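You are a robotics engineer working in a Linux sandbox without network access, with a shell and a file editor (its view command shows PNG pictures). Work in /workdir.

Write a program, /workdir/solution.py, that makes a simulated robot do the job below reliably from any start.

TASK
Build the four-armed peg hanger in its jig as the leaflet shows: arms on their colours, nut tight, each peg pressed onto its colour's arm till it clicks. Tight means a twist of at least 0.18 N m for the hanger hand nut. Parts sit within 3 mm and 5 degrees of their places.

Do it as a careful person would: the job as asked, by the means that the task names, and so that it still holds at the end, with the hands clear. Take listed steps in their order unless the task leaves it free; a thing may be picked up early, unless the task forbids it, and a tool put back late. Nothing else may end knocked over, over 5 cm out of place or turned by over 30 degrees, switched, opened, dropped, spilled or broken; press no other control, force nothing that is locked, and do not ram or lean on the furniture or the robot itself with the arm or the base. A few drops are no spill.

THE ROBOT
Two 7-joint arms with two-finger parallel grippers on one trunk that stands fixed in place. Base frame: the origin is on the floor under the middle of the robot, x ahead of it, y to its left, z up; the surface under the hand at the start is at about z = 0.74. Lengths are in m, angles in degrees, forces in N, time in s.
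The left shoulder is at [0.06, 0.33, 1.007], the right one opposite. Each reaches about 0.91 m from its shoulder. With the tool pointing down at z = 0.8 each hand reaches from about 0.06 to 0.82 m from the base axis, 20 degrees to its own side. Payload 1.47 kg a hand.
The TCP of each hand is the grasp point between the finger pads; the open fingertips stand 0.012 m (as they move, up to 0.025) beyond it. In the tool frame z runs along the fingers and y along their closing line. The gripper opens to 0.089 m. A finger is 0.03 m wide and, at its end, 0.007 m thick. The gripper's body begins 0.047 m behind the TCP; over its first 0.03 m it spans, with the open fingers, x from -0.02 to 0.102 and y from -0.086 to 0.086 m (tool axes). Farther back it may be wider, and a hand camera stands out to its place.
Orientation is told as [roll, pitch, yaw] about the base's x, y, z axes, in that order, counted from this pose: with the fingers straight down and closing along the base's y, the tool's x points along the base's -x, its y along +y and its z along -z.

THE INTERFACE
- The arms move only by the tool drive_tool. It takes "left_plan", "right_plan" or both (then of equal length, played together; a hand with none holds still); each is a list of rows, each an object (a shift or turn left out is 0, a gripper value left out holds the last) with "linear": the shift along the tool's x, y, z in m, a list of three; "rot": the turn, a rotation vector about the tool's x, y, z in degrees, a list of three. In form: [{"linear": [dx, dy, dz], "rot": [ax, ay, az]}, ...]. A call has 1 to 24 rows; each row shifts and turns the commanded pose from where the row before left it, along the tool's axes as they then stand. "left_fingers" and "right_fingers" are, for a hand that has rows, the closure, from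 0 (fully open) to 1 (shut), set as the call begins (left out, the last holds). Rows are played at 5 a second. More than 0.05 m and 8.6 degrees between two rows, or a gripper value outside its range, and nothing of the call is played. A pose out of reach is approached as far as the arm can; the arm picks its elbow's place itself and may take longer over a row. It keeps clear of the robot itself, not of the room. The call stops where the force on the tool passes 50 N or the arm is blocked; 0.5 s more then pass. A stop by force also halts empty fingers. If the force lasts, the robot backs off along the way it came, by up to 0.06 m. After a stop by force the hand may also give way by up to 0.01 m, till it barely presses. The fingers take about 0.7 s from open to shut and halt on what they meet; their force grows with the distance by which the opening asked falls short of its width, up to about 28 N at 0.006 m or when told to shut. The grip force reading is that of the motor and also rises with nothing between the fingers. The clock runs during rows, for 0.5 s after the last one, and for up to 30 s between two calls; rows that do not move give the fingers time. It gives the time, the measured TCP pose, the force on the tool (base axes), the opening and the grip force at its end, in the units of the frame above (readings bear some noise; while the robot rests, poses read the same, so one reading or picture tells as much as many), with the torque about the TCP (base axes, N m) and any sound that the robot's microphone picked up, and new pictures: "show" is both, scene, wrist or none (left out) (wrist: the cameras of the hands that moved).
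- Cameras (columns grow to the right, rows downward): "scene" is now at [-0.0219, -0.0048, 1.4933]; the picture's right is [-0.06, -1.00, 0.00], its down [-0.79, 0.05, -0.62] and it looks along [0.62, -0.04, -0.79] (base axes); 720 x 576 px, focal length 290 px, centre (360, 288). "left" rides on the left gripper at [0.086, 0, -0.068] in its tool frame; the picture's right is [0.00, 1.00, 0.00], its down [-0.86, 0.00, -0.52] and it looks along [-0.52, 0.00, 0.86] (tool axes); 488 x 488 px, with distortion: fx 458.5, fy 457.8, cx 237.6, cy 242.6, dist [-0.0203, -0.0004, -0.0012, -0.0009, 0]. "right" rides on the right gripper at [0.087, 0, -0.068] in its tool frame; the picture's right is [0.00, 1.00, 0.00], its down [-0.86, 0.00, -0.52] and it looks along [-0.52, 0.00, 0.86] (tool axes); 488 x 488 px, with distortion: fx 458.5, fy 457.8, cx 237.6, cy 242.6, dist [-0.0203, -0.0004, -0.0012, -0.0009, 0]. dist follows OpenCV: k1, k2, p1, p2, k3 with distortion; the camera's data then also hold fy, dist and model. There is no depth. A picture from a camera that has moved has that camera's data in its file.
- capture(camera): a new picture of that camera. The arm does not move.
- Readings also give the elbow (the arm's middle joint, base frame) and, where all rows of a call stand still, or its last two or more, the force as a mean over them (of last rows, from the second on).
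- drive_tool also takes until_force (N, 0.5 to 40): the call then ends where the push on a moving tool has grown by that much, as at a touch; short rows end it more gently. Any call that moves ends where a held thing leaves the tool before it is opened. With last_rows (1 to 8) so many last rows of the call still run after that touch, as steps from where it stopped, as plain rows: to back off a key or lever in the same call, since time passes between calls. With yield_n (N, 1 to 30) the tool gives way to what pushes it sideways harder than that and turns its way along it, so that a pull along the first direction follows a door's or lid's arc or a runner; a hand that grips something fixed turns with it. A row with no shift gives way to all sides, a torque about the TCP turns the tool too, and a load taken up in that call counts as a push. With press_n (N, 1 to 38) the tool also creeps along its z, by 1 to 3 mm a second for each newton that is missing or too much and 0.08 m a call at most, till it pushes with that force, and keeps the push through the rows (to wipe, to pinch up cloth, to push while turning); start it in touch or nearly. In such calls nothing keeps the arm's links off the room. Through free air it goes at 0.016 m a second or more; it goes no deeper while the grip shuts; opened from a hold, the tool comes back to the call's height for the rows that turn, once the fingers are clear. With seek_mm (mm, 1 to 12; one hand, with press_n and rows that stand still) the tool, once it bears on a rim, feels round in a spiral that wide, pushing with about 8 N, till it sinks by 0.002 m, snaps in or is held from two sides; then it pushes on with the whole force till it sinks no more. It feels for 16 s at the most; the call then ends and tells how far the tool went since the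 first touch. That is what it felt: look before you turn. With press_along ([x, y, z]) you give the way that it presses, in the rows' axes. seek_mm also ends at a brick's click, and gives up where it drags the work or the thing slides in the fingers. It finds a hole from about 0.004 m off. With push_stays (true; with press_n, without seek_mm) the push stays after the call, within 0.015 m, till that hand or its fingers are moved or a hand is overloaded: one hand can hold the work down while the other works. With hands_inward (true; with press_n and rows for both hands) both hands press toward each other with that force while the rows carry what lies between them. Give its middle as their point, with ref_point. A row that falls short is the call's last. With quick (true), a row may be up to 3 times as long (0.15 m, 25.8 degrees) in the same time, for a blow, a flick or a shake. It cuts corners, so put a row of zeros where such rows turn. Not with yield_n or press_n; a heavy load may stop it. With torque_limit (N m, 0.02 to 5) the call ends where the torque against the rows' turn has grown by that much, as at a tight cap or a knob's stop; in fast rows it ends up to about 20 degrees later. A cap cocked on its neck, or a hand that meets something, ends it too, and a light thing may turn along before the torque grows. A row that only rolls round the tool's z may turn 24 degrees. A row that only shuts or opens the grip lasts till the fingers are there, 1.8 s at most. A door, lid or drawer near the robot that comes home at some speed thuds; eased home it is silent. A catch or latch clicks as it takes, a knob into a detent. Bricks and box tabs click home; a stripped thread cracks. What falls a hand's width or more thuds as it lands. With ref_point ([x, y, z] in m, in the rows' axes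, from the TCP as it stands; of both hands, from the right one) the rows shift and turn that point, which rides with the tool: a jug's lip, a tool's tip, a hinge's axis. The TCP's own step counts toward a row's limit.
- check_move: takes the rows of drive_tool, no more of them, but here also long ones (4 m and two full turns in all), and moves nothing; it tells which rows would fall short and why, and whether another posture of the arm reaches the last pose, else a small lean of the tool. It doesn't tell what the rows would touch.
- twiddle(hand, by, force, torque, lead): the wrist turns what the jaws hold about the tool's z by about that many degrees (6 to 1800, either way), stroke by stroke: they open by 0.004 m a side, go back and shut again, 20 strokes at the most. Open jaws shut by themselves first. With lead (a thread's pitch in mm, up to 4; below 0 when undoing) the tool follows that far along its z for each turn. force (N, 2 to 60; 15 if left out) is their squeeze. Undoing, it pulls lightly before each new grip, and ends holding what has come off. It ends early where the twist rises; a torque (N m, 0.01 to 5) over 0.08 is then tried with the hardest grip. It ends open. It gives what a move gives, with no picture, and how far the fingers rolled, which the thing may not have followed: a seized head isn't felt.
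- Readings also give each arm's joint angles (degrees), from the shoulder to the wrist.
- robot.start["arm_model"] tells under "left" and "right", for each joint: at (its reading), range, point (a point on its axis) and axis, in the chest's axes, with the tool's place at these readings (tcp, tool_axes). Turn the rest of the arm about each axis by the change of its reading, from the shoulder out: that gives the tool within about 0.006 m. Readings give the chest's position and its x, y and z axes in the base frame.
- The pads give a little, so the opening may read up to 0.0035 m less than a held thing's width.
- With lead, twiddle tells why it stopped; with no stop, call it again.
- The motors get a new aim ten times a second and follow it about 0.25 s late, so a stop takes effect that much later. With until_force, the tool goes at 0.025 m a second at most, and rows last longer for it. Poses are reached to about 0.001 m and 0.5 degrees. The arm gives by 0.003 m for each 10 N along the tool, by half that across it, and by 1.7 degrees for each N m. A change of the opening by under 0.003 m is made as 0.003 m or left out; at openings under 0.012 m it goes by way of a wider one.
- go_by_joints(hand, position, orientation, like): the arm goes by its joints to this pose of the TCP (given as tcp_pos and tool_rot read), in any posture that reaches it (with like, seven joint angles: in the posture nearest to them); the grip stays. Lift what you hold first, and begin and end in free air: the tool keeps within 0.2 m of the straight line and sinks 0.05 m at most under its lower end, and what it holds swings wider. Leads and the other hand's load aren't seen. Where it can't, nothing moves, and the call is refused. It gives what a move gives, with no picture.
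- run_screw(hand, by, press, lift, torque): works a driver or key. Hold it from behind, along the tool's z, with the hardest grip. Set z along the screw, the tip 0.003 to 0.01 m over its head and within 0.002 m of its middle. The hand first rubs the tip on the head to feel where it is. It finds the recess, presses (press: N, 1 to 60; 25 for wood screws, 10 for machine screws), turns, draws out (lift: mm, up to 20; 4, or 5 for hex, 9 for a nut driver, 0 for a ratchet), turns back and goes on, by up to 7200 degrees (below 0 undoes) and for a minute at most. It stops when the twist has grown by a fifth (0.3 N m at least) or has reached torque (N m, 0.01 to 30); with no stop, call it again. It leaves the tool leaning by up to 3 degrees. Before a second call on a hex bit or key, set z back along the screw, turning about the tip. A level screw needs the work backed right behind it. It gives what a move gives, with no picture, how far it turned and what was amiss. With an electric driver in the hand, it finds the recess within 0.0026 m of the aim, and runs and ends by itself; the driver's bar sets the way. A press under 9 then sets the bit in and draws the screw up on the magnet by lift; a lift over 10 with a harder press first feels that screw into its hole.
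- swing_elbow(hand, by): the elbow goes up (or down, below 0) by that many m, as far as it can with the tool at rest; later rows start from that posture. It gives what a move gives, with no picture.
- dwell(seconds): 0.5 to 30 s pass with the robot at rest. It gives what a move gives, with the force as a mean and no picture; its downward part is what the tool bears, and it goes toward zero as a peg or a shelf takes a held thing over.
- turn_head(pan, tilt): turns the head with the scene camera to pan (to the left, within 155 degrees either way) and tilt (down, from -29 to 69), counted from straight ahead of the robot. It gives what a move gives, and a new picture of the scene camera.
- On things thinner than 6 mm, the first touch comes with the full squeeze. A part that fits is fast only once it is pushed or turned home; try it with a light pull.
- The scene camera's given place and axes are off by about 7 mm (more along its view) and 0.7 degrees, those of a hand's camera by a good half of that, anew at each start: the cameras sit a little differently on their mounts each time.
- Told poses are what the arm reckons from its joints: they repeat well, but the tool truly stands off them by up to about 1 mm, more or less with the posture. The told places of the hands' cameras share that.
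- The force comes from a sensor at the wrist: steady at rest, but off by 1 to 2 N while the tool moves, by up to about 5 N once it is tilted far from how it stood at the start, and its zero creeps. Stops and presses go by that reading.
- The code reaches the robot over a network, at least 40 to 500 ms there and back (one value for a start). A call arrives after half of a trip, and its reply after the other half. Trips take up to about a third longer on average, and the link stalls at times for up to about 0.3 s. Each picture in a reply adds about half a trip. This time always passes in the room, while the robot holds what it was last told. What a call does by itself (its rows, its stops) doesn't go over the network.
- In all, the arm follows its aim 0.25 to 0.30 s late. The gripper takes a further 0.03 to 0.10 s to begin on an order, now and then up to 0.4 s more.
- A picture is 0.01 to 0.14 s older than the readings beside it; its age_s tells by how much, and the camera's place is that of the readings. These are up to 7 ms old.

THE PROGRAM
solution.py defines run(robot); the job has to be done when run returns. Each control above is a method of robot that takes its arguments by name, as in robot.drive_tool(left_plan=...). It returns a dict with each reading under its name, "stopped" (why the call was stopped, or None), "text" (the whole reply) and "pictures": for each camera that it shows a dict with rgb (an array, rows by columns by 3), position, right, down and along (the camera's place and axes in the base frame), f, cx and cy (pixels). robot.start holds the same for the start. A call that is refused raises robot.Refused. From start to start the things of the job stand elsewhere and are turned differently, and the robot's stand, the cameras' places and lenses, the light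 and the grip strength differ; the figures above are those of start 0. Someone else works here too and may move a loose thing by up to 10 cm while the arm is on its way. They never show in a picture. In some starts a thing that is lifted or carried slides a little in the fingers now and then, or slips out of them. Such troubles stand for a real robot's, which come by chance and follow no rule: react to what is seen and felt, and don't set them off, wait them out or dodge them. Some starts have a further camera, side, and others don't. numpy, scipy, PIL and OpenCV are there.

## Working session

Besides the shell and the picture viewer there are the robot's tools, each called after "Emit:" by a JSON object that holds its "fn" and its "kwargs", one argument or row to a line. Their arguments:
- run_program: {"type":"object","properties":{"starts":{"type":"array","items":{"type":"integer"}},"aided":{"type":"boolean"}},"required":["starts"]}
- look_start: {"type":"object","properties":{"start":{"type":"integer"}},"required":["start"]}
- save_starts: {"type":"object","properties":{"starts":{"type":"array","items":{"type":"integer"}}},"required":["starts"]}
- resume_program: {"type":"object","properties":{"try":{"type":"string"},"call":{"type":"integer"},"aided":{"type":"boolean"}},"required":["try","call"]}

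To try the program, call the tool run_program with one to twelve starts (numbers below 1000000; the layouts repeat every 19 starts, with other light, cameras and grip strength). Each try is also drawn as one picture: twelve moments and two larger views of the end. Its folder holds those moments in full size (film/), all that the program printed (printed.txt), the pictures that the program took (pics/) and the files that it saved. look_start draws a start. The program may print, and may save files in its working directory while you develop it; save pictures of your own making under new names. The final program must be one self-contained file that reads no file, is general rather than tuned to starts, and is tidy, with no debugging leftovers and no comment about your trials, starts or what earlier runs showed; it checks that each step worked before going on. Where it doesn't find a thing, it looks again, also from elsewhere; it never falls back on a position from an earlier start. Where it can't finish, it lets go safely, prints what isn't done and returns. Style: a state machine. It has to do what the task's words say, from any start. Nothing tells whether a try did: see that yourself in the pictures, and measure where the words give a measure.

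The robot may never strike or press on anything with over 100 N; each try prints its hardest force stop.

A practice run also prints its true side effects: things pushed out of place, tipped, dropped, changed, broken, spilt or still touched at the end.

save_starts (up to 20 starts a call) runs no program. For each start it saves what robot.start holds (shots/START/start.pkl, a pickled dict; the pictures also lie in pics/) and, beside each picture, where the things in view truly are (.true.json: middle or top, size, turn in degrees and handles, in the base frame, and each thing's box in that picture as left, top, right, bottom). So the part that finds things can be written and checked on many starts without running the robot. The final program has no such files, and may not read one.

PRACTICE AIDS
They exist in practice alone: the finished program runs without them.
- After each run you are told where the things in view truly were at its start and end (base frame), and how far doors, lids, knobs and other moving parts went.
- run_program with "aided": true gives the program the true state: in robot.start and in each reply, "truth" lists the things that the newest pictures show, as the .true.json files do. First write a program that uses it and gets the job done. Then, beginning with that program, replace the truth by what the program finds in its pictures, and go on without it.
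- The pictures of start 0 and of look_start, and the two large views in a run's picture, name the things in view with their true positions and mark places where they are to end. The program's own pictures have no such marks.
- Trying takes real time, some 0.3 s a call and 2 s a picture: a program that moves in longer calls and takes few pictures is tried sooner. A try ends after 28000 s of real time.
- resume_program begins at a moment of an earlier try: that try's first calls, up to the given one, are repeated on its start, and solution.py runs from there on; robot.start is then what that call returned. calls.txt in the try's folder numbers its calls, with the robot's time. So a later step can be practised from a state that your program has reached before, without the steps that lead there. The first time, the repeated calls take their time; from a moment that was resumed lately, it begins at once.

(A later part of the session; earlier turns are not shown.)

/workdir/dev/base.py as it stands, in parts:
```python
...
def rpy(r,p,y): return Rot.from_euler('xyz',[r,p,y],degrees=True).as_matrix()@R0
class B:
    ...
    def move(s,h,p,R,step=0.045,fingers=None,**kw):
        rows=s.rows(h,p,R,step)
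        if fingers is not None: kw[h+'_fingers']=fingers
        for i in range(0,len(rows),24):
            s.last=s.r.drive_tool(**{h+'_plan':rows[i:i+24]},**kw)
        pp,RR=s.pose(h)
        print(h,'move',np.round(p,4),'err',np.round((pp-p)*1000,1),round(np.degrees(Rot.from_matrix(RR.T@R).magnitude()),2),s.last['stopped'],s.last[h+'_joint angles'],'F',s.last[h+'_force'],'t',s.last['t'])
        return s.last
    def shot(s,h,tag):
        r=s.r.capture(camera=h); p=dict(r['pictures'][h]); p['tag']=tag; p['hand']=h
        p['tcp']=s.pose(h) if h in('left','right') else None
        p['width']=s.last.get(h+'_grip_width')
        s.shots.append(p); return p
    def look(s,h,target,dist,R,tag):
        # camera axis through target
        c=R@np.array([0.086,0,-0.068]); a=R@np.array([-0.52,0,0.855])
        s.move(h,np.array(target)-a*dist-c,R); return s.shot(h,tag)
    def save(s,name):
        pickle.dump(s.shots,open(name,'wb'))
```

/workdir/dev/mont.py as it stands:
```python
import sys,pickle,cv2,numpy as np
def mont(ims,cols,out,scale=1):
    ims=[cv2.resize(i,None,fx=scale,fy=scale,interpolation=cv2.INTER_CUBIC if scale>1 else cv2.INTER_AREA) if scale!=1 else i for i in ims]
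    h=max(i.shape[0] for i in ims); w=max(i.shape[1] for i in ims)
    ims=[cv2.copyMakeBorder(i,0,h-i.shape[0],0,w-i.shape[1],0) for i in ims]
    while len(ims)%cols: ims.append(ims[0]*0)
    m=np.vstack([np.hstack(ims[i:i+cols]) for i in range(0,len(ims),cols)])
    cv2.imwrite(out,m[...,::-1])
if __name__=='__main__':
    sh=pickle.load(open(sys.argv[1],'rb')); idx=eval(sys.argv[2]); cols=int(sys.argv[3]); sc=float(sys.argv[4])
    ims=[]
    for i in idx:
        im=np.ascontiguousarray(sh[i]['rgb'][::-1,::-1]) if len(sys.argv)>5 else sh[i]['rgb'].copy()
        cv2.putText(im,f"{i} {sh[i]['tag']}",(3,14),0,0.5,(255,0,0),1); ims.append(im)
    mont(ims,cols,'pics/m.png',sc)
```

View /workdir/pics/m1.png

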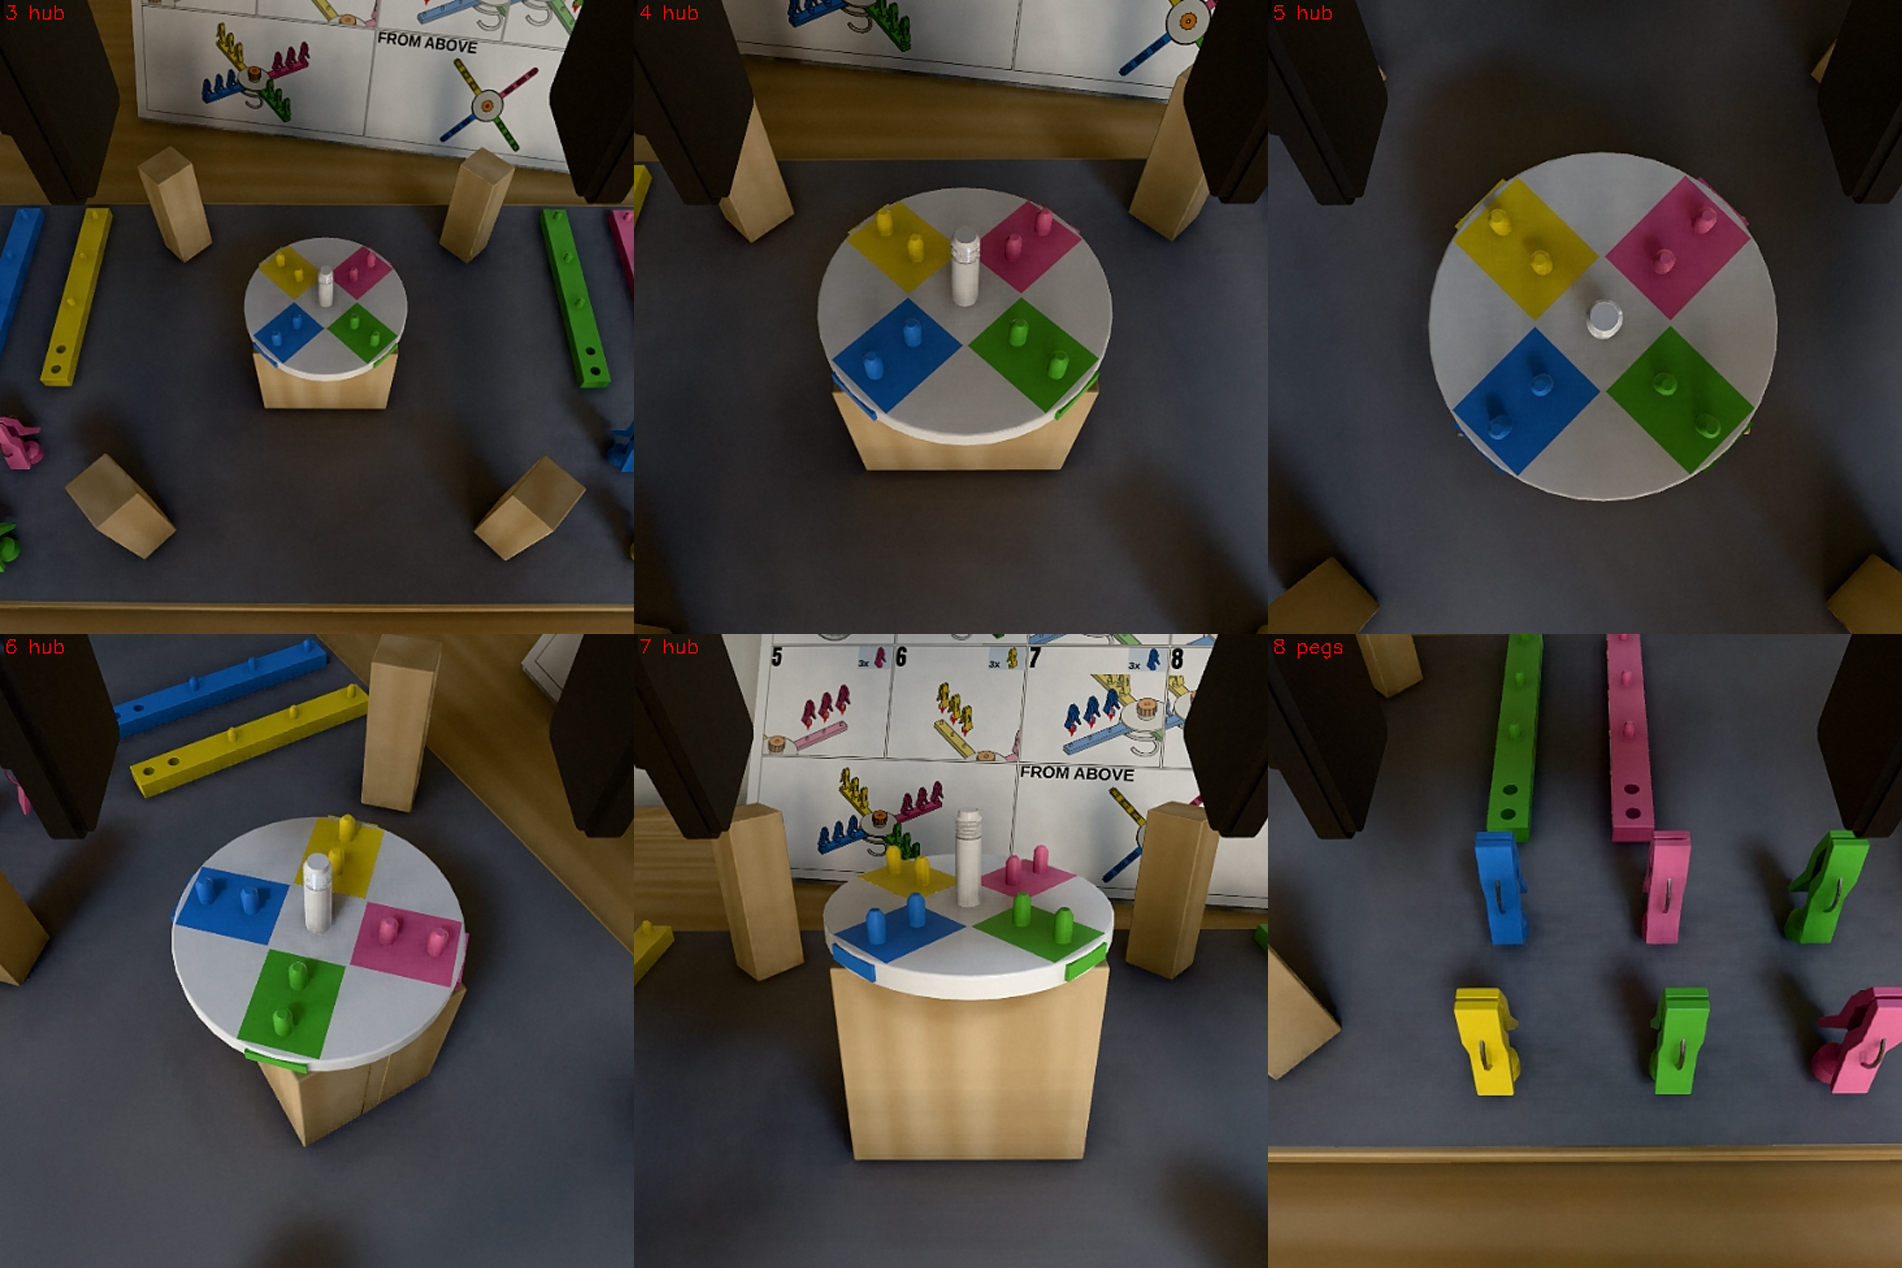

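View /workdir/pics/m.png

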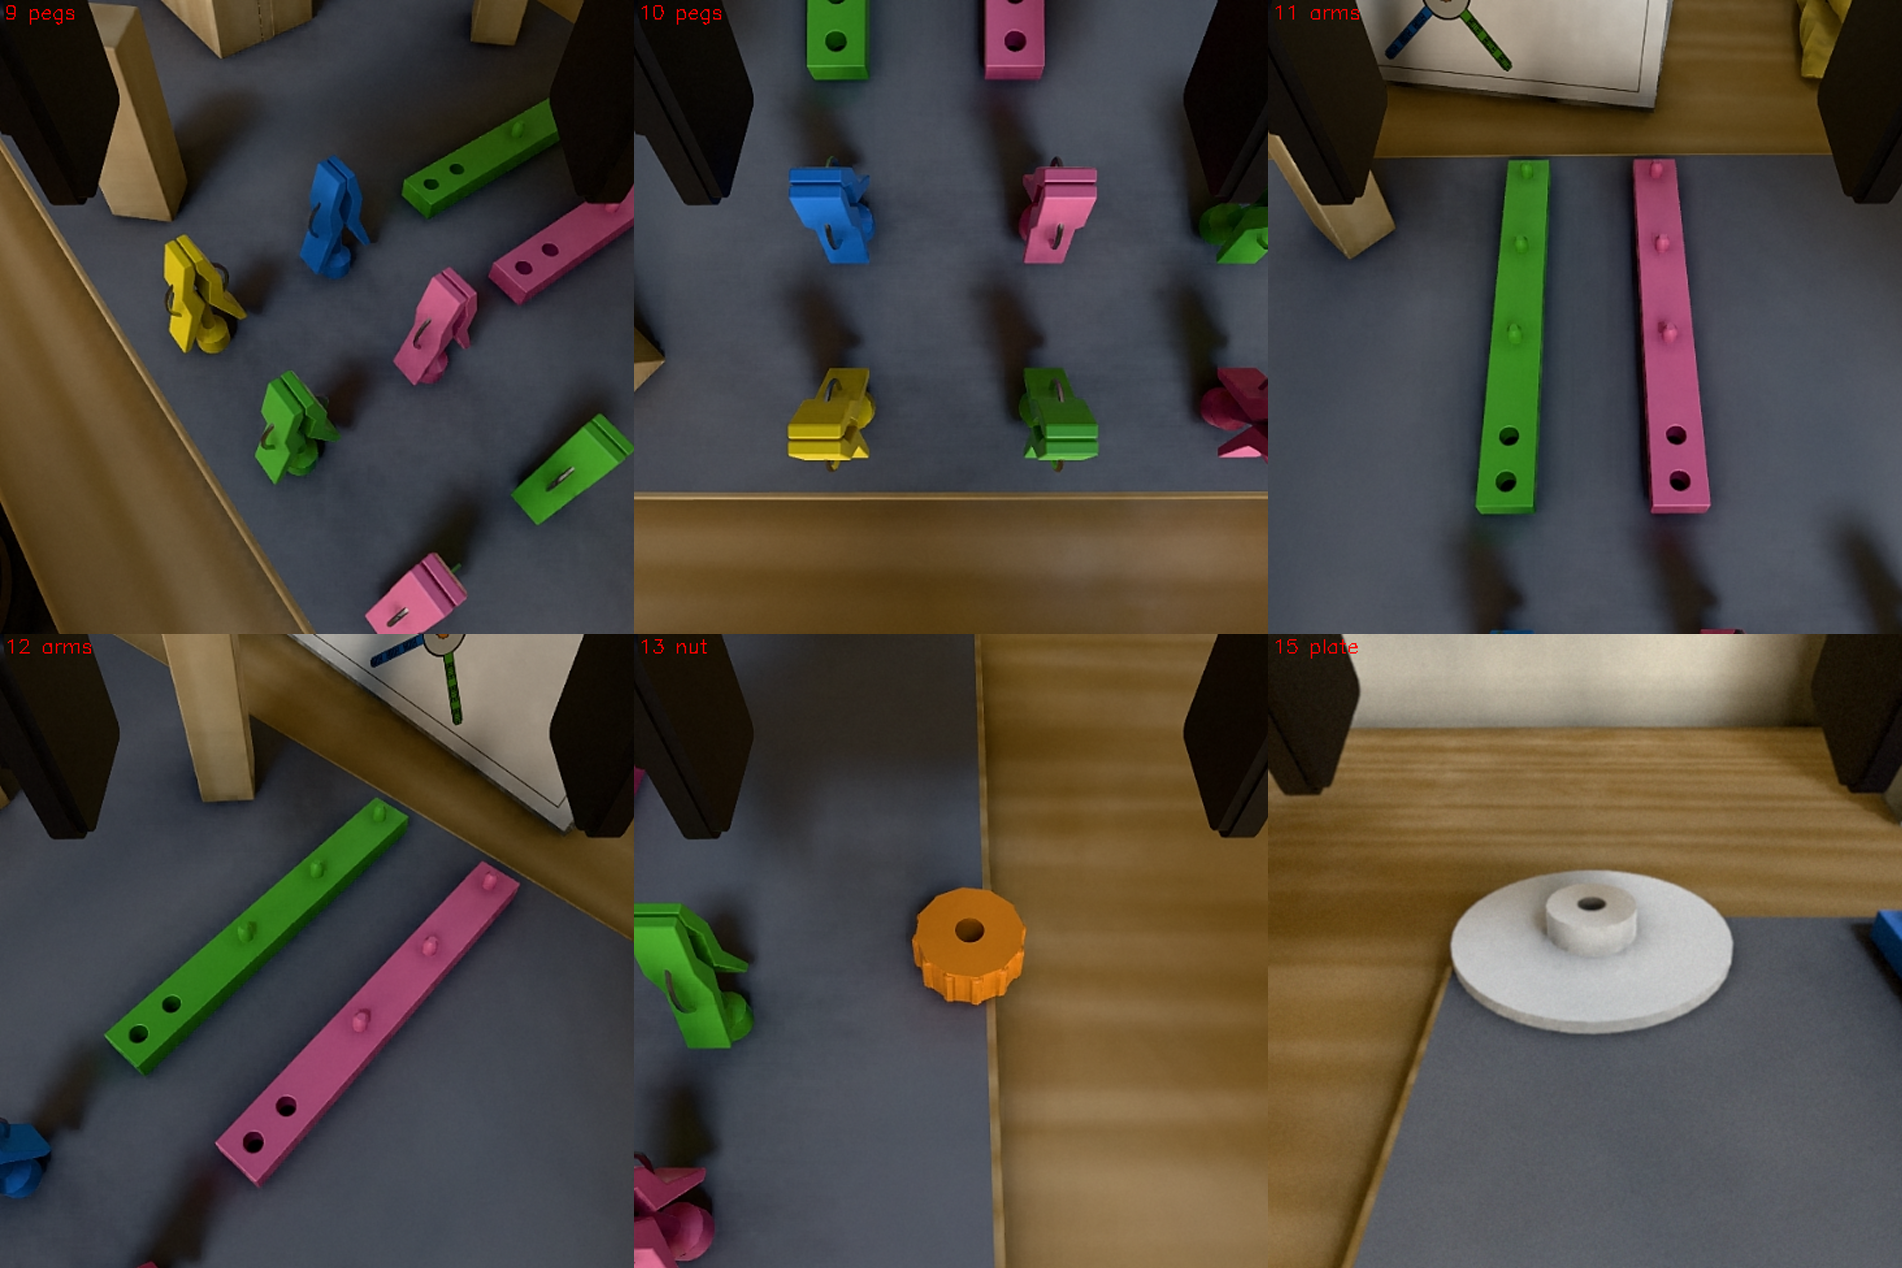

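```bash
cd /workdir; cat > dev/c1.py <<'E'
import pickle,numpy as np,sys
sys.path.insert(0,'dev')
from base import *
np.set_printoptions(precision=2,suppress=True,linewidth=150)
sh=pickle.load(open('runs/003_start0/e1.pkl','rb'))
def rel(p,tp,R):
    C=np.array([p['right'],p['down'],p['along']]).T
    Cn=np.array([[0,1,0],[-0.855,0,-0.5186],[-0.5186,0,0.855]]).T
    return R.T@(p['position']-tp)*1000, np.degrees(Rot.from_matrix(R.T@C@Cn.T).as_rotvec())
for p in sh: print(p['hand'],*rel(p,*p['tcp']),p['age_s'])
for s in range(19):
    st=pickle.load(open(f'shots/{s}/start.pkl','rb'))
    for h in('left','right'):
        p=st['pictures'][h]
        print(s,h,*rel(p,np.array(st[h+'_tcp_pos']),rpy(*st[h+'_tool_rot'])),p['f'],p.get('fy'),p['cx'],p['cy'],p['rgb'].shape,p.get('dist'))
E
python3 dev/c1.py
```

```text
right [ 86.67  -0.57 -66.73] [-0.09 -0.13  0.01] 0.053
right [ 86.98  -0.17 -66.71] [-0.1   0.06  0.05] 0.039
right [ 86.56  -0.03 -66.89] [-0.06 -0.01  0.06] 0.041
right [ 86.14  -0.02 -67.2 ] [-0.1   0.02 -0.04] 0.028
right [ 85.92  -0.12 -67.25] [-0.13 -0.01  0.03] 0.047
right [ 85.76   0.15 -67.04] [-0.1  -0.03 -0.04] 0.048
right [ 86.06  -0.38 -67.3 ] [ 0.01  0.01 -0.1 ] 0.031
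right [ 85.53   0.82 -67.05] [-0.03  0.21 -0.02] 0.037
right [ 85.2   -0.17 -67.9 ] [0.05 0.29 0.23] 0.048
right [ 86.05  -0.08 -67.15] [ 0.05  0.02 -0.01] 0.035
right [ 86.05  -1.19 -67.63] [-0.4   0.   -0.14] 0.031
right [ 86.15   0.08 -66.95] [-0.14 -0.05 -0.06] 0.041
right [ 86.16  -0.09 -67.05] [ 0.02 -0.1   0.07] 0.03
right [ 85.81  -0.33 -67.45] [-0.06  0.07 -0.05] 0.048
left [ 87.24   1.72 -67.29] [-0.05 -0.12 -0.02] 0.027
left [ 86.52  -0.24 -68.59] [-0.06 -0.1   0.12] 0.038
0 left [ 87.2   0.2 -68.5] [-0.11  0.   -0.02] 458.5 457.8 237.6 242.6 (488, 488, 3) [-0.02 -0.   -0.   -0.    0.  ]
0 right [ 86.18  -0.15 -67.25] [-0.13  0.05  0.01] 458.5 457.8 237.6 242.6 (488, 488, 3) [-0.02 -0.   -0.   -0.    0.  ]
1 left [ 86.8   0.4 -68.6] [-0.04  0.16 -0.01] 458.5 457.8 237.6 242.6 (488, 488, 3) [-0.02 -0.   -0.   -0.    0.  ]
1 right [ 86.6  -0.6 -66.4] [-0.04  0.13  0.03] 458.5 457.8 237.6 242.6 (488, 488, 3) [-0.02 -0.   -0.   -0.    0.  ]
2 left [ 86.   -0.3 -68.3] [ 0.07  0.07 -0.08] 458.5 457.8 237.6 242.6 (488, 488, 3) [-0.02 -0.   -0.   -0.    0.  ]
2 right [ 86.8   0.7 -66.9] [ 0.04  0.06 -0.03] 458.5 457.8 237.6 242.6 (488, 488, 3) [-0.02 -0.   -0.   -0.    0.  ]
3 left [ 85.5   -0.35 -65.6 ] [-0.    0.1  -0.15] 458.5 457.8 237.6 242.6 (488, 488, 3) [-0.02 -0.   -0.   -0.    0.  ]
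3 right [ 86.2   -0.03 -66.7 ] [ 0.01  0.08 -0.09] 458.5 457.8 237.6 242.6 (488, 488, 3) [-0.02 -0.   -0.   -0.    0.  ]
4 left [ 86.2   -0.33 -68.4 ] [-0.06  0.1   0.03] 458.5 457.8 237.6 242.6 (488, 488, 3) [-0.02 -0.   -0.   -0.    0.  ]
4 right [ 86.9   0.6 -67. ] [-0.08  0.11  0.04] 458.5 457.8 237.6 242.6 (488, 488, 3) [-0.02 -0.   -0.   -0.    0.  ]
5 left [ 86.6   0.3 -68.3] [ 0.03  0.05 -0.  ] 458.5 457.8 237.6 242.6 (488, 488, 3) [-0.02 -0.   -0.   -0.    0.  ]
5 right [ 86.4   -0.43 -66.8 ] [ 0.08  0.03 -0.06] 458.5 457.8 237.6 242.6 (488, 488, 3) [-0.02 -0.   -0.   -0.    0.  ]
6 left [ 86.4   0.6 -68.6] [-0.02  0.07  0.04] 458.5 457.8 237.6 242.6 (488, 488, 3) [-0.02 -0.   -0.   -0.    0.  ]
6 right [ 86.9  -0.7 -66.7] [-0.05  0.05  0.04] 458.5 457.8 237.6 242.6 (488, 488, 3) [-0.02 -0.   -0.   -0.    0.  ]
7 left [ 86.78   0.7  -68.45] [0.05 0.12 0.03] 458.5 457.8 237.6 242.6 (488, 488, 3) [-0.02 -0.   -0.   -0.    0.  ]
7 right [ 86.   -0.8 -66.7] [0.07 0.05 0.07] 458.5 457.8 237.6 242.6 (488, 488, 3) [-0.02 -0.   -0.   -0.    0.  ]
8 left [ 85.8   -0.18 -68.5 ] [-0.01  0.23  0.04] 458.5 457.8 237.6 242.6 (488, 488, 3) [-0.02 -0.   -0.   -0.    0.  ]
8 right [ 87.1    0.14 -66.8 ] [-0.08  0.2   0.07] 458.5 457.8 237.6 242.6 (488, 488, 3) [-0.02 -0.   -0.   -0.    0.  ]
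9 left [ 86.5   0.9 -68.4] [-0.01  0.07  0.07] 458.5 457.8 237.6 242.6 (488, 488, 3) [-0.02 -0.   -0.   -0.    0.  ]
9 right [ 86.8  -0.9 -66.9] [0.04 0.05 0.02] 458.5 457.8 237.6 242.6 (488, 488, 3) [-0.02 -0.   -0.   -0.    0.  ]
10 left [ 89.4   0.6 -66.3] [-0.03 -0.01  0.14] 458.5 457.8 237.6 242.6 (488, 488, 3) [-0.02 -0.   -0.   -0.    0.  ]
10 right [ 87.12  -0.68 -66.65] [ 0.03 -0.01  0.06] 458.5 457.8 237.6 242.6 (488, 488, 3) [-0.02 -0.   -0.   -0.    0.  ]
11 left [ 85.     0.42 -66.3 ] [-0.04  0.13 -0.08] 458.5 457.8 237.6 242.6 (488, 488, 3) [-0.02 -0.   -0.   -0.    0.  ]
11 right [ 86.72  -0.4  -66.75] [ 0.02  0.06 -0.02] 458.5 457.8 237.6 242.6 (488, 488, 3) [-0.02 -0.   -0.   -0.    0.  ]
12 left [ 86.88   0.6  -68.45] [-0.11  0.08 -0.01] 458.5 457.8 237.6 242.6 (488, 488, 3) [-0.02 -0.   -0.   -0.    0.  ]
12 right [ 86.2  -0.6 -66.8] [-0.09  0.11 -0.08] 458.5 457.8 237.6 242.6 (488, 488, 3) [-0.02 -0.   -0.   -0.    0.  ]
13 left [ 87.3  -0.2 -68.5] [-0.02  0.05  0.02] 458.5 457.8 237.6 242.6 (488, 488, 3) [-0.02 -0.   -0.   -0.    0.  ]
13 right [ 86.    0.5 -66.3] [-0.04  0.1   0.03] 458.5 457.8 237.6 242.6 (488, 488, 3) [-0.02 -0.   -0.   -0.    0.  ]
14 left [ 86.02   0.46 -68.35] [-0.03  0.13  0.08] 458.5 457.8 237.6 242.6 (488, 488, 3) [-0.02 -0.   -0.   -0.    0.  ]
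14 right [ 86.8  -0.4 -66.4] [0.01 0.1  0.07] 458.5 457.8 237.6 242.6 (488, 488, 3) [-0.02 -0.   -0.   -0.    0.  ]
15 left [ 86.2  -0.4 -68.4] [-0.06  0.05  0.04] 458.5 457.8 237.6 242.6 (488, 488, 3) [-0.02 -0.   -0.   -0.    0.  ]
15 right [ 86.61   0.68 -67.05] [-0.09  0.06 -0.02] 458.5 457.8 237.6 242.6 (488, 488, 3) [-0.02 -0.   -0.   -0.    0.  ]
16 left [ 86.9    0.65 -68.4 ] [0.   0.18 0.12] 458.5 457.8 237.6 242.6 (488, 488, 3) [-0.02 -0.   -0.   -0.    0.  ]
16 right [ 86.5  -0.5 -67. ] [0.02 0.15 0.05] 458.5 457.8 237.6 242.6 (488, 488, 3) [-0.02 -0.   -0.   -0.    0.  ]
17 left [ 86.92   0.78 -67.95] [ 0.09  0.1  -0.06] 458.5 457.8 237.6 242.6 (488, 488, 3) [-0.02 -0.   -0.   -0.    0.  ]
17 right [ 86.5  -0.7 -67.1] [ 0.08  0.11 -0.04] 458.5 457.8 237.6 242.6 (488, 488, 3) [-0.02 -0.   -0.   -0.    0.  ]
18 left [ 86.7  -0.8 -68.7] [0.04 0.13 0.1 ] 458.5 457.8 237.6 242.6 (488, 488, 3) [-0.02 -0.   -0.   -0.    0.  ]
18 right [ 86.2    0.48 -66.8 ] [-0.03  0.19  0.12] 458.5 457.8 237.6 242.6 (488, 488, 3) [-0.02 -0.   -0.   -0.    0.  ]
```

```bash
cd /workdir; python3 - <<'E'
import pickle,sys,numpy as np,cv2
sys.path.insert(0,'dev')
from mont import mont
ims=[]
for s in range(19):
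    st=pickle.load(open(f'shots/{s}/start.pkl','rb'))
    im=np.ascontiguousarray(st['pictures']['right' if s%2 else 'left']['rgb'][::-1,::-1]); cv2.putText(im,str(s),(200,30),0,1,(255,0,0),2); ims.append(im)
mont(ims,5,'pics/m.png',0.7)
E
```

```text
(no output)
```

View /workdir/pics/m.png

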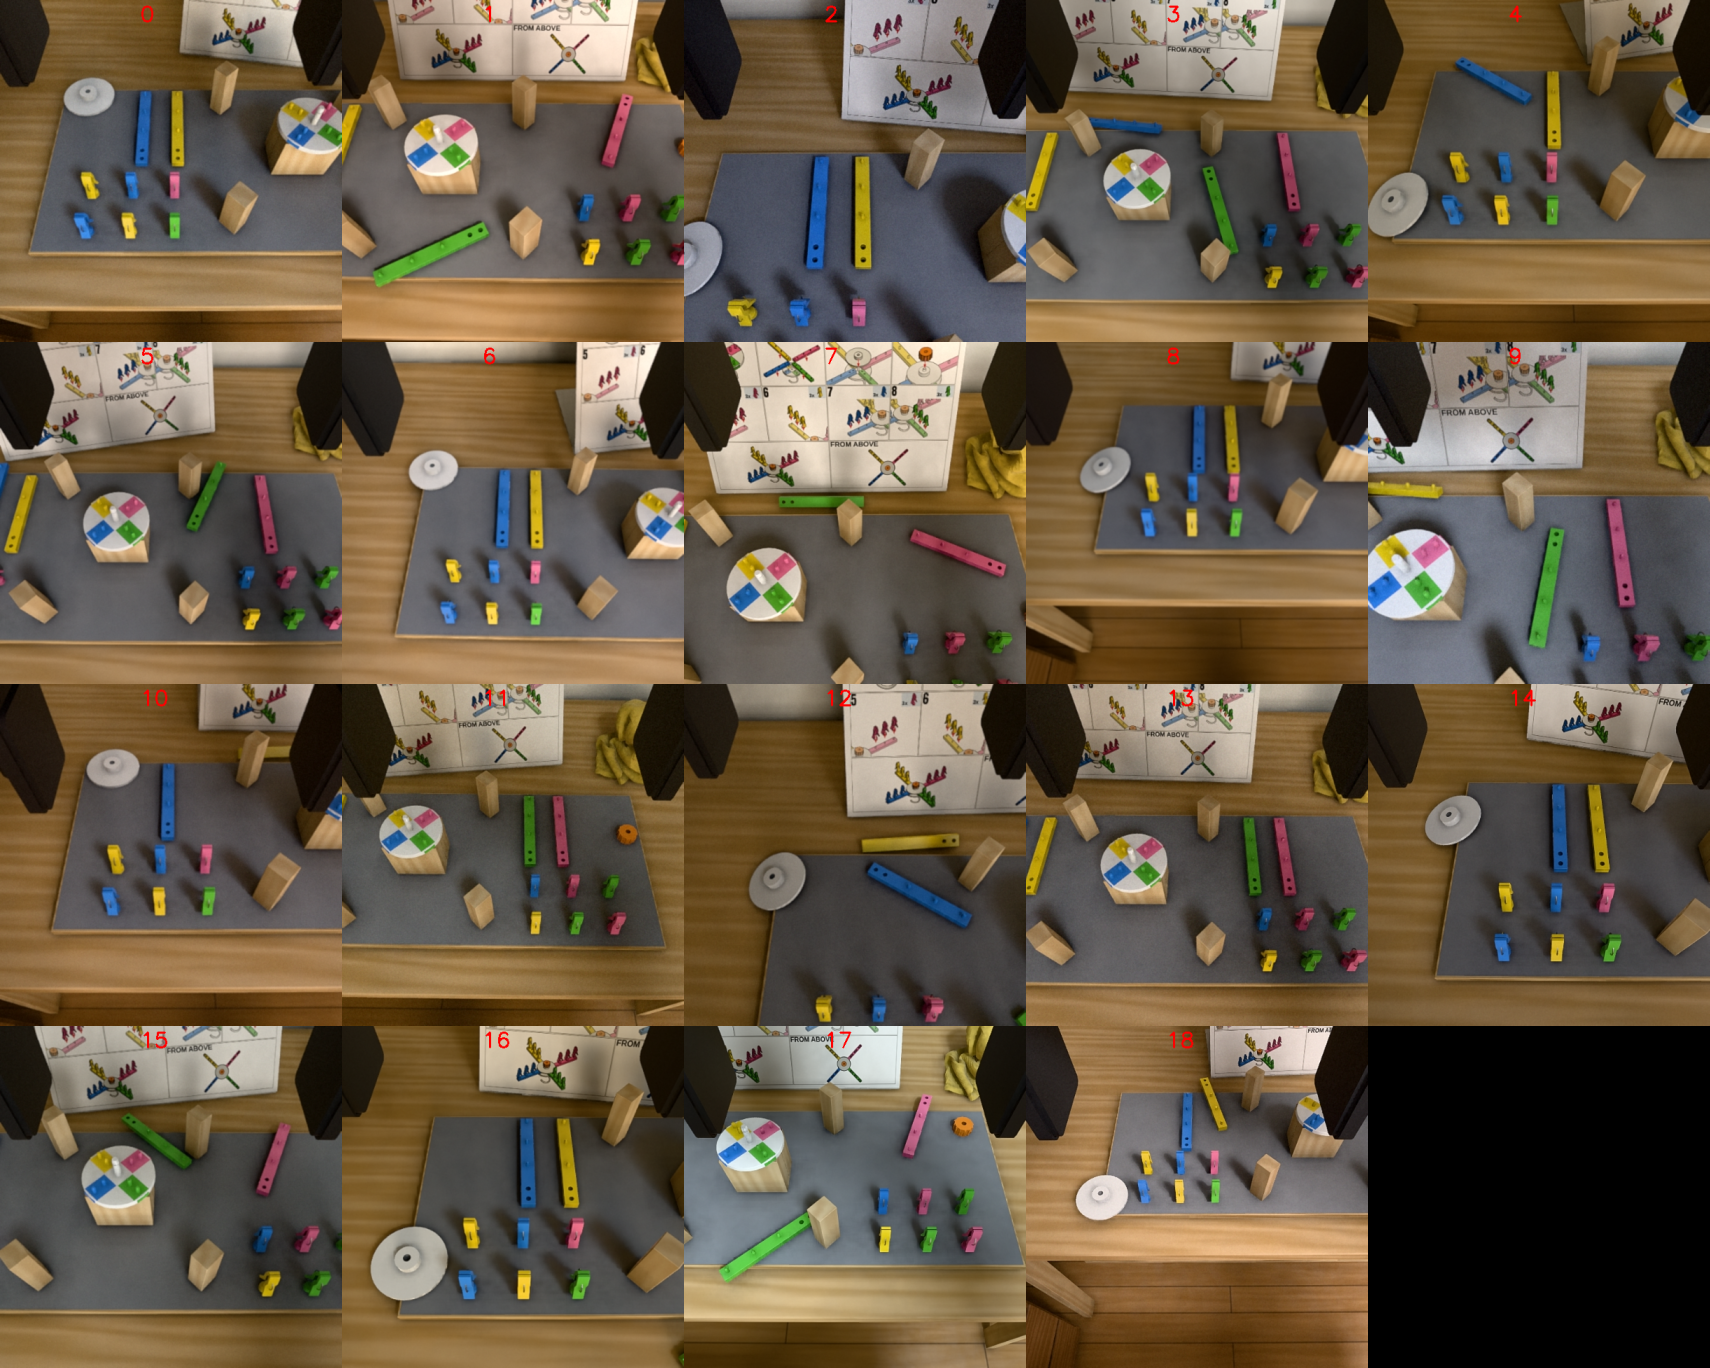

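```bash
cd /workdir; python3 - <<'E'
s=open('dev/base.py').read()
s=s.replace("r=s.r.capture(camera=h); p=dict","r=s.r.capture(camera=h); s.cap=r\n        if h+'_tcp_pos' in r: s.last=r\n        p=dict").replace("p['width']=","p['q']=s.last.get(h+'_joint angles'); p['width']=")
open('dev/base.py','w').write(s)
E
cat > dev/e2.py <<'E'
def run(robot):
    np.set_printoptions(precision=2,suppress=True,linewidth=150)
    b=B(robot)
    hub=np.array([0.566,-0.08,0.836])
    def rel(p):
        tp,R=p['tcp']
        C=np.array([p['right'],p['down'],p['along']]).T
        Cn=np.array([[0,1,0],[-0.855,0,-0.5186],[-0.5186,0,0.855]]).T
        print('   rel',R.T@(p['position']-tp)*1000, np.degrees(Rot.from_matrix(R.T@C@Cn.T).as_rotvec()), tp*1000, b.last[p['hand']+'_tool_rot'],b.last['t'])
    b.move('left',[0.35,0.35,1.1],rpy(0,0,0))
    rel(b.look('right',hub,0.3,rpy(0,0,0),'hub')); print(b.cap.keys(), b.cap['text'])
    for i in range(3):
        b.last=robot.dwell(seconds=0.5); print(b.last['right_tcp_pos'],b.last['right_tool_rot'],b.last['t'])
    for d in [0,0,0.0005,0.0005,0.0005,-0.0005,-0.0005,0.001,-0.001]:
        b.last=robot.drive_tool(right_plan=[{'linear':[0,d,0]}]); print(d,b.last['right_tcp_pos'],b.last['right_tool_rot'],b.last['t'])
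    for h,sg in(('right',-1),('left',1)):
        for d,r,p,y in [(0.17,0,0,0),(0.25,0,0,0),(0.17,0,0,45),(0.17,0,0,90),(0.17,0,0,135),(0.17,0,0,180),(0.17,0,-20,0),(0.17,15,0,0),(0.17,-15,0,0)]:
            R=rpy(r,p,y*sg)
            c=R@np.array([0.086,0,-0.068]); a=R@np.array([-0.52,0,0.855])
            if p==-20: b.move(h,hub+[0,0,0.1],rpy(0,0,90*sg))
            b.move(h,hub-a*d-c,R)
            b.last=robot.dwell(seconds=0.7)
            rel(b.shot(h,f'hub {d} {r} {p} {y}'))
        b.move(h,hub+[0,0,0.2],rpy(0,0,0))
        b.move(h,[0.35,0.35*sg,1.1],rpy(0,0,0))
    b.save('e2.pkl')
E
cat dev/base.py dev/e2.py > solution.py
```

```text
(no output)
```

Emit:
{"fn": "run_program", "kwargs": {
  "starts": [0]
}}

```text
start 0: the program ran to its end; ended at 112 s after 75 calls; force stops 0; side effects: none; picture: runs/004_start0/film.png
truly, at the start (base frame, m): pink hanger arm middle [0.621, -0.315, 0.762], turned 0.0 degrees; yellow hanger arm middle [0.621, 0.1, 0.762], turned 0.0 degrees; blue hanger arm middle [0.621, 0.155, 0.762], turned 0.0 degrees; green hanger arm middle [0.621, -0.26, 0.762], turned 0.0 degrees; hanger clamp plate middle [0.692, 0.255, 0.761], turned -116.0 degrees; hanger hand nut middle [0.521, -0.452, 0.762], turned 7.0 degrees; pink hanger peg middle [0.499, -0.323, 0.782], turned 0.0 degrees; pink hanger peg middle [0.499, 0.105, 0.782], turned 0.0 degrees; pink hanger peg middle [0.441, -0.381, 0.782], turned 0.0 degrees; yellow hanger peg middle [0.441, 0.163, 0.782], turned 0.0 degrees; yellow hanger peg middle [0.441, -0.265, 0.782], turned 0.0 degrees; yellow hanger peg middle [0.499, 0.221, 0.782], turned 0.0 degrees; blue hanger peg middle [0.499, 0.163, 0.782], turned 0.0 degrees; blue hanger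 peg middle [0.441, 0.221, 0.782], turned 0.0 degrees; blue hanger peg middle [0.499, -0.265, 0.782], turned 0.0 degrees; green hanger peg middle [0.441, -0.323, 0.782], turned 0.0 degrees
truly, at the end (base frame, m): pink hanger arm middle [0.621, -0.315, 0.762], turned 0.0 degrees; yellow hanger arm middle [0.621, 0.1, 0.762], turned 0.0 degrees; blue hanger arm middle [0.621, 0.155, 0.762], turned 0.0 degrees; green hanger arm middle [0.621, -0.26, 0.762], turned 0.0 degrees; hanger clamp plate middle [0.692, 0.255, 0.761], turned -116.0 degrees; hanger hand nut middle [0.521, -0.452, 0.762], turned 7.0 degrees; pink hanger peg middle [0.499, -0.323, 0.782], turned 0.0 degrees; pink hanger peg middle [0.499, 0.105, 0.782], turned 0.0 degrees; pink hanger peg middle [0.441, -0.381, 0.782], turned 0.0 degrees; yellow hanger peg middle [0.441, 0.163, 0.782], turned 0.0 degrees; yellow hanger peg middle [0.441, -0.265, 0.782], turned 0.0 degrees; yellow hanger peg middle [0.499, 0.221, 0.782], turned 0.0 degrees; blue hanger peg middle [0.499, 0.163, 0.782], turned 0.0 degrees; blue hanger peg middle [0.441, 0.221, 0.782], turned 0.0 degrees; blue hanger peg middle [0.499, -0.265, 0.782], turned 0.0 degrees; green hanger peg middle [0.441, -0.323, 0.782], turned 0.0 degrees
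 [35.5, -41.3, -25.1, 126.0, -16.2, 92.5, -164.7] F [0.2, 0.0, -0.2] t 64.6
left move [ 0.56 -0.08  0.91] err [-0.6  1.   0.4] 0.0 None [58.0, 41.9, -29.6, 70.6, 20.2, 72.4, -151.2] F [-0.2, -0.1, 0.0] t 68.6
   rel [ 87.1   0.2 -68.2] [-0.12  0.   -0.02] [562.9 -79.  913.7] [0.0, 0.0, 0.0] 70.1
left move [ 0.52 -0.08  0.98] err [-0.3 -0.4 -1.9] 0.0 None [63.7, 33.2, -32.2, 74.0, 17.4, 77.6, -148.0] F [-0.1, -0.2, -0.1] t 72.5
   rel [ 86.7   0.2 -68.5] [-0.13  0.   -0.01] [521.8 -80.3 979.7] [0.0, 0.0, 0.0] 74.0
left move [ 0.56 -0.08  0.91] err [0.6 0.1 0.9] 0.1 None [62.3, 45.2, -38.0, 68.5, 26.9, 75.0, -109.1] F [0.1, -0.6, 0.4] t 76.5
   rel [ 86.83   0.83 -68.1 ] [-0.05 -0.01  0.01] [565.2 -81.7 913.3] [0.1, 0.0, 45.0] 78.1
left move [ 0.57 -0.08  0.91] err [-0.8  0.3  0.9] 0.14 None [65.8, 47.7, -45.0, 67.9, 32.6, 76.7, -66.6] F [-0.1, -0.2, -0.1] t 81.3
   rel [ 86.5    0.27 -67.9 ] [ 0.09 -0.02 -0.05] [565.2 -82.1 914.1] [0.1, 0.0, 89.9] 82.8
left move [ 0.57 -0.08  0.91] err [-0.6 -0.4  0.4] 0.25 None [68.7, 50.4, -51.7, 67.5, 38.0, 78.3, -23.8] F [0.0, -0.2, 0.0] t 85.3
   rel [ 86.03   0.11 -68.15] [ 0.14  0.1  -0.04] [567.5 -82.  913.5] [-0.1, 0.1, 135.2] 86.8
left move [ 0.57 -0.08  0.91] err [ 0.4 -0.2  0.4] 0.22 None [71.1, 53.6, -58.3, 67.0, 43.8, 80.8, 18.7] F [-0.1, 0.0, -0.1] t 89.2
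   rel [ 85.94  -0.25 -68.2 ] [ 0.1   0.18 -0.01] [568.6 -80.4 913.7] [0.0, 0.2, 179.9] 90.8
left move [ 0.57 -0.08  0.94] err [-0.1  0.7  0.7] 0.17 None [64.5, 45.8, -43.8, 66.2, 30.4, 78.7, -65.8] F [-0.2, 0.0, 0.0] t 94.4
left move [ 0.54 -0.08  0.91] err [-0.7 -1.  -0.7] 0.27 None [77.4, 29.7, -38.5, 100.1, 5.7, 41.7, -138.7] F [0.4, -0.7, -0.8] t 97.7
   rel [ 86.67   0.39 -68.17] [-0.11 -0.01 -0.02] [536.9 -80.9 907.3] [0.2, -19.9, 0.3] 99.1
left move [ 0.56 -0.1   0.91] err [0.2 0.7 0.5] 0.32 None [50.5, 66.0, -27.4, 25.1, 13.4, 100.6, -142.0] F [-0.5, -0.3, 0.5] t 101.7
   rel [ 87.02   0.36 -67.98] [-0.17 -0.02 -0.05] [563.7 -99.3 911.4] [14.7, 0.1, 0.0] 103.2
left move [ 0.56 -0.06  0.91] err [ 0.3 -0.4  0.1] 0.24 None [51.8, 31.1, -22.7, 88.8, 28.9, 57.1, -162.2] F [-0.2, 0.2, -0.8] t 105.6
   rel [ 86.95   0.21 -68.41] [-0.13  0.05  0.05] [564.  -60.5 910.8] [-14.9, -0.1, -0.2] 107.1
left move [ 0.57 -0.08  1.04] err [ 0.6  0.3 -1.3] 0.3 None [49.2, 43.8, -23.3, 44.8, 15.9, 93.5, -146.7] F [0.1, -0.1, -0.3] t 108.9
left move [0.35 0.35 1.1 ] err [0.9 0.8 2.6] 0.42 None [46.9, -45.0, -31.0, 124.9, -21.5, 95.4, -158.5] F [-0.3, -0.2, -0.1] t 112.1
```

```bash
cd /workdir; head -64 runs/004_start0/printed.txt | cut -c1-200
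```

```text
left move [0.35 0.35 1.1 ] err [ 0.7 -0.4  0.4] 0.0 None [50.8, -47.0, -32.7, 125.2, -23.4, 96.3, -155.5] F [0.0, -0.1, 0.0] t 2.8
right move [ 0.5  -0.08  1.02] err [-1.1  0.3  1.5] 0.14 None [54.4, 4.8, -25.6, 102.0, 2.2, 73.5, -151.8] F [-0.1, 0.3, 0.0] t 5.4
   rel [ 86.08  -0.45 -66.75] [-0.13  0.02 -0.01] [ 494.9  -79.7 1026. ] [0.0, -0.1, 0.1] 5.4
dict_keys(['stopped', 'text', 'taken', 'pictures']) taken
[0.4949, -0.0797, 1.0258] [0.0, -0.1, 0.1] 7.2
[0.4949, -0.0797, 1.0258] [0.0, -0.1, 0.1] 8.4
[0.4949, -0.0797, 1.0258] [0.0, -0.1, 0.1] 9.7
0 [0.4959, -0.0802, 1.0245] [0.0, -0.1, 0.1] 11.6
0 [0.4959, -0.0802, 1.0248] [0.0, -0.1, 0.1] 12.6
0.0005 [0.4961, -0.0788, 1.0247] [0.0, -0.1, 0.1] 13.7
0.0005 [0.4961, -0.079, 1.0247] [0.0, -0.1, 0.1] 14.7
0.0005 [0.4959, -0.0778, 1.0247] [0.0, -0.1, 0.1] 15.9
-0.0005 [0.496, -0.079, 1.0248] [0.0, -0.1, 0.1] 16.9
-0.0005 [0.496, -0.0789, 1.0249] [0.0, -0.1, 0.1] 17.9
0.001 [0.496, -0.0778, 1.0246] [0.0, -0.1, 0.1] 19.0
-0.001 [0.4959, -0.0789, 1.0245] [0.0, -0.1, 0.1] 20.0
right move [ 0.56 -0.08  0.91] err [ 0.1 -1.1 -0. ] 0.14 None [49.3, 22.3, -26.8, 99.4, 11.5, 61.0, -161.3] F [-0.2, -0.4, -0.1] t 21.6
   rel [ 86.02  -0.08 -67.05] [-0.14  0.01 -0.01] [563.3 -80.8 913.1] [0.1, 0.1, 0.0] 23.1
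right move [ 0.52 -0.08  0.98] err [-0.2  0.   1. ] 0.2 None [52.6, 11.0, -26.5, 102.1, 5.4, 68.0, -155.5] F [0.1, 0.7, 0.4] t 24.9
   rel [ 85.92  -0.28 -66.95] [-0.13  0.01  0.  ] [521.9 -80.1 981.9] [0.1, 0.1, 0.0] 26.3
right move [ 0.56 -0.08  0.91] err [ 0.3 -0.1  0.6] 0.24 None [53.3, 23.5, -31.4, 98.8, 13.7, 61.6, -117.4] F [0.3, 0.2, 0.3] t 29.0
   rel [ 86.06   0.23 -66.8 ] [-0.19  0.13 -0.02] [564.6 -78.3 913.8] [-0.1, 0.0, -45.1] 30.4
right move [ 0.57 -0.08  0.91] err [ 0.6 -0.   0.3] 0.37 None [59.7, 25.6, -39.3, 98.6, 18.0, 62.0, -75.1] F [0.1, -0.2, 0.3] t 32.9
   rel [ 86.42   0.35 -66.85] [-0.11  0.19 -0.01] [566.5 -77.5 913.5] [0.3, 0.1, -90.0] 34.4
right move [ 0.57 -0.08  0.91] err [-1.   0.7 -0.5] 0.22 None [65.2, 28.6, -46.7, 97.6, 22.8, 64.0, -33.4] F [0.2, -0.1, 0.2] t 36.9
   rel [ 86.74   0.43 -66.8 ] [ 0.03  0.25 -0.  ] [566.7 -77.8 912.8] [0.0, -0.2, -134.9] 38.4
right move [ 0.57 -0.08  0.91] err [ 0.2 -0.1 -0.1] 0.37 None [70.3, 32.3, -54.7, 97.0, 28.7, 65.9, 8.0] F [0.0, -0.2, 0.0] t 40.8
   rel [ 87.27   0.08 -66.81] [ 0.12  0.23 -0.03] [568.6 -80.1 913.4] [-0.1, -0.2, 179.8] 42.3
right move [ 0.57 -0.08  0.94] err [-0.2  0.2  0.1] 0.33 None [59.9, 24.0, -39.9, 96.8, 16.6, 65.1, -74.7] F [0.2, 0.0, -0.1] t 46.0
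right move [ 0.54 -0.08  0.91] err [0.1 0.2 0.3] 0.1 None [59.0, 7.8, -29.5, 125.2, -12.0, 31.1, -140.3] F [0.8, 0.4, 0.3] t 49.2
   rel [ 86.22  -0.35 -67.01] [-0.05  0.02  0.02] [537.7 -79.7 908.3] [0.1, -20.1, -0.2] 50.8
right move [ 0.56 -0.1   0.91] err [-1.   0.8 -0.1] 0.28 None [37.4, 16.4, -19.2, 108.4, 24.5, 53.8, -175.2] F [0.3, 0.1, -0.4] t 53.7
   rel [ 86.16  -0.28 -66.75] [-0.09 -0.01 -0.1 ] [562.7 -99.4 910.6] [15.0, 0.2, 0.1] 55.1
right move [ 0.56 -0.06  0.91] err [ 0.6 -0.8  0.5] 0.24 None [49.9, 30.2, -21.9, 87.2, -2.3, 71.9, -148.9] F [0.5, -0.8, 0.6] t 57.1
   rel [ 85.89  -0.22 -66.69] [-0.14  0.04 -0.02] [563.3 -59.8 911.2] [-15.4, -0.1, 0.0] 58.6
right move [ 0.57 -0.08  1.04] err [ 1.3 -1.  -2.1] 0.14 None [42.0, 18.4, -19.5, 83.5, 6.2, 79.2, -157.9] F [0.3, 0.0, 0.3] t 61.3
right move [ 0.35 -0.35  1.1 ] err [ 0.  -0.1  0.4] 0.14 None [35.5, -41.3, -25.1, 126.0, -16.2, 92.5, -164.7] F [0.2, 0.0, -0.2] t 64.6
left move [ 0.56 -0.08  0.91] err [-0.6  1.   0.4] 0.0 None [58.0, 41.9, -29.6, 70.6, 20.2, 72.4, -151.2] F [-0.2, -0.1, 0.0] t 68.6
   rel [ 87.1   0.2 -68.2] [-0.12  0.   -0.02] [562.9 -79.  913.7] [0.0, 0.0, 0.0] 70.1
left move [ 0.52 -0.08  0.98] err [-0.3 -0.4 -1.9] 0.0 None [63.7, 33.2, -32.2, 74.0, 17.4, 77.6, -148.0] F [-0.1, -0.2, -0.1] t 72.5
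   rel [ 86.7   0.2 -68.5] [-0.13  0.   -0.01] [521.8 -80.3 979.7] [0.0, 0.0, 0.0] 74.0
left move [ 0.56 -0.08  0.91] err [0.6 0.1 0.9] 0.1 None [62.3, 45.2, -38.0, 68.5, 26.9, 75.0, -109.1] F [0.1, -0.6, 0.4] t 76.5
   rel [ 86.83   0.83 -68.1 ] [-0.05 -0.01  0.01] [565.2 -81.7 913.3] [0.1, 0.0, 45.0] 78.1
left move [ 0.57 -0.08  0.91] err [-0.8  0.3  0.9] 0.14 None [65.8, 47.7, -45.0, 67.9, 32.6, 76.7, -66.6] F [-0.1, -0.2, -0.1] t 81.3
   rel [ 86.5    0.27 -67.9 ] [ 0.09 -0.02 -0.05] [565.2 -82.1 914.1] [0.1, 0.0, 89.9] 82.8
left move [ 0.57 -0.08  0.91] err [-0.6 -0.4  0.4] 0.25 None [68.7, 50.4, -51.7, 67.5, 38.0, 78.3, -23.8] F [0.0, -0.2, 0.0] t 85.3
   rel [ 86.03   0.11 -68.15] [ 0.14  0.1  -0.04] [567.5 -82.  913.5] [-0.1, 0.1, 135.2] 86.8
left move [ 0.57 -0.08  0.91] err [ 0.4 -0.2  0.4] 0.22 None [71.1, 53.6, -58.3, 67.0, 43.8, 80.8, 18.7] F [-0.1, 0.0, -0.1] t 89.2
   rel [ 85.94  -0.25 -68.2 ] [ 0.1   0.18 -0.01] [568.6 -80.4 913.7] [0.0, 0.2, 179.9] 90.8
left move [ 0.57 -0.08  0.94] err [-0.1  0.7  0.7] 0.17 None [64.5, 45.8, -43.8, 66.2, 30.4, 78.7, -65.8] F [-0.2, 0.0, 0.0] t 94.4
left move [ 0.54 -0.08  0.91] err [-0.7 -1.  -0.7] 0.27 None [77.4, 29.7, -38.5, 100.1, 5.7, 41.7, -138.7] F [0.4, -0.7, -0.8] t 97.7
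   rel [ 86.67   0.39 -68.17] [-0.11 -0.01 -0.02] [536.9 -80.9 907.3] [0.2, -19.9, 0.3] 99.1
left move [ 0.56 -0.1   0.91] err [0.2 0.7 0.5] 0.32 None [50.5, 66.0, -27.4, 25.1, 13.4, 100.6, -142.0] F [-0.5, -0.3, 0.5] t 101.7
   rel [ 87.02   0.36 -67.98] [-0.17 -0.02 -0.05] [563.7 -99.3 911.4] [14.7, 0.1, 0.0] 103.2
left move [ 0.56 -0.06  0.91] err [ 0.3 -0.4  0.1] 0.24 None [51.8, 31.1, -22.7, 88.8, 28.9, 57.1, -162.2] F [-0.2, 0.2, -0.8] t 105.6
   rel [ 86.95   0.21 -68.41] [-0.13  0.05  0.05] [564.  -60.5 910.8] [-14.9, -0.1, -0.2] 107.1
left move [ 0.57 -0.08  1.04] err [ 0.6  0.3 -1.3] 0.3 None [49.2, 43.8, -23.3, 44.8, 15.9, 93.5, -146.7] F [0.1, -0.1, -0.3] t 108.9
left move [0.35 0.35 1.1 ] err [0.9 0.8 2.6] 0.42 None [46.9, -45.0, -31.0, 124.9, -21.5, 95.4, -158.5] F [-0.3, -0.2, -0.1] t 112.1
```

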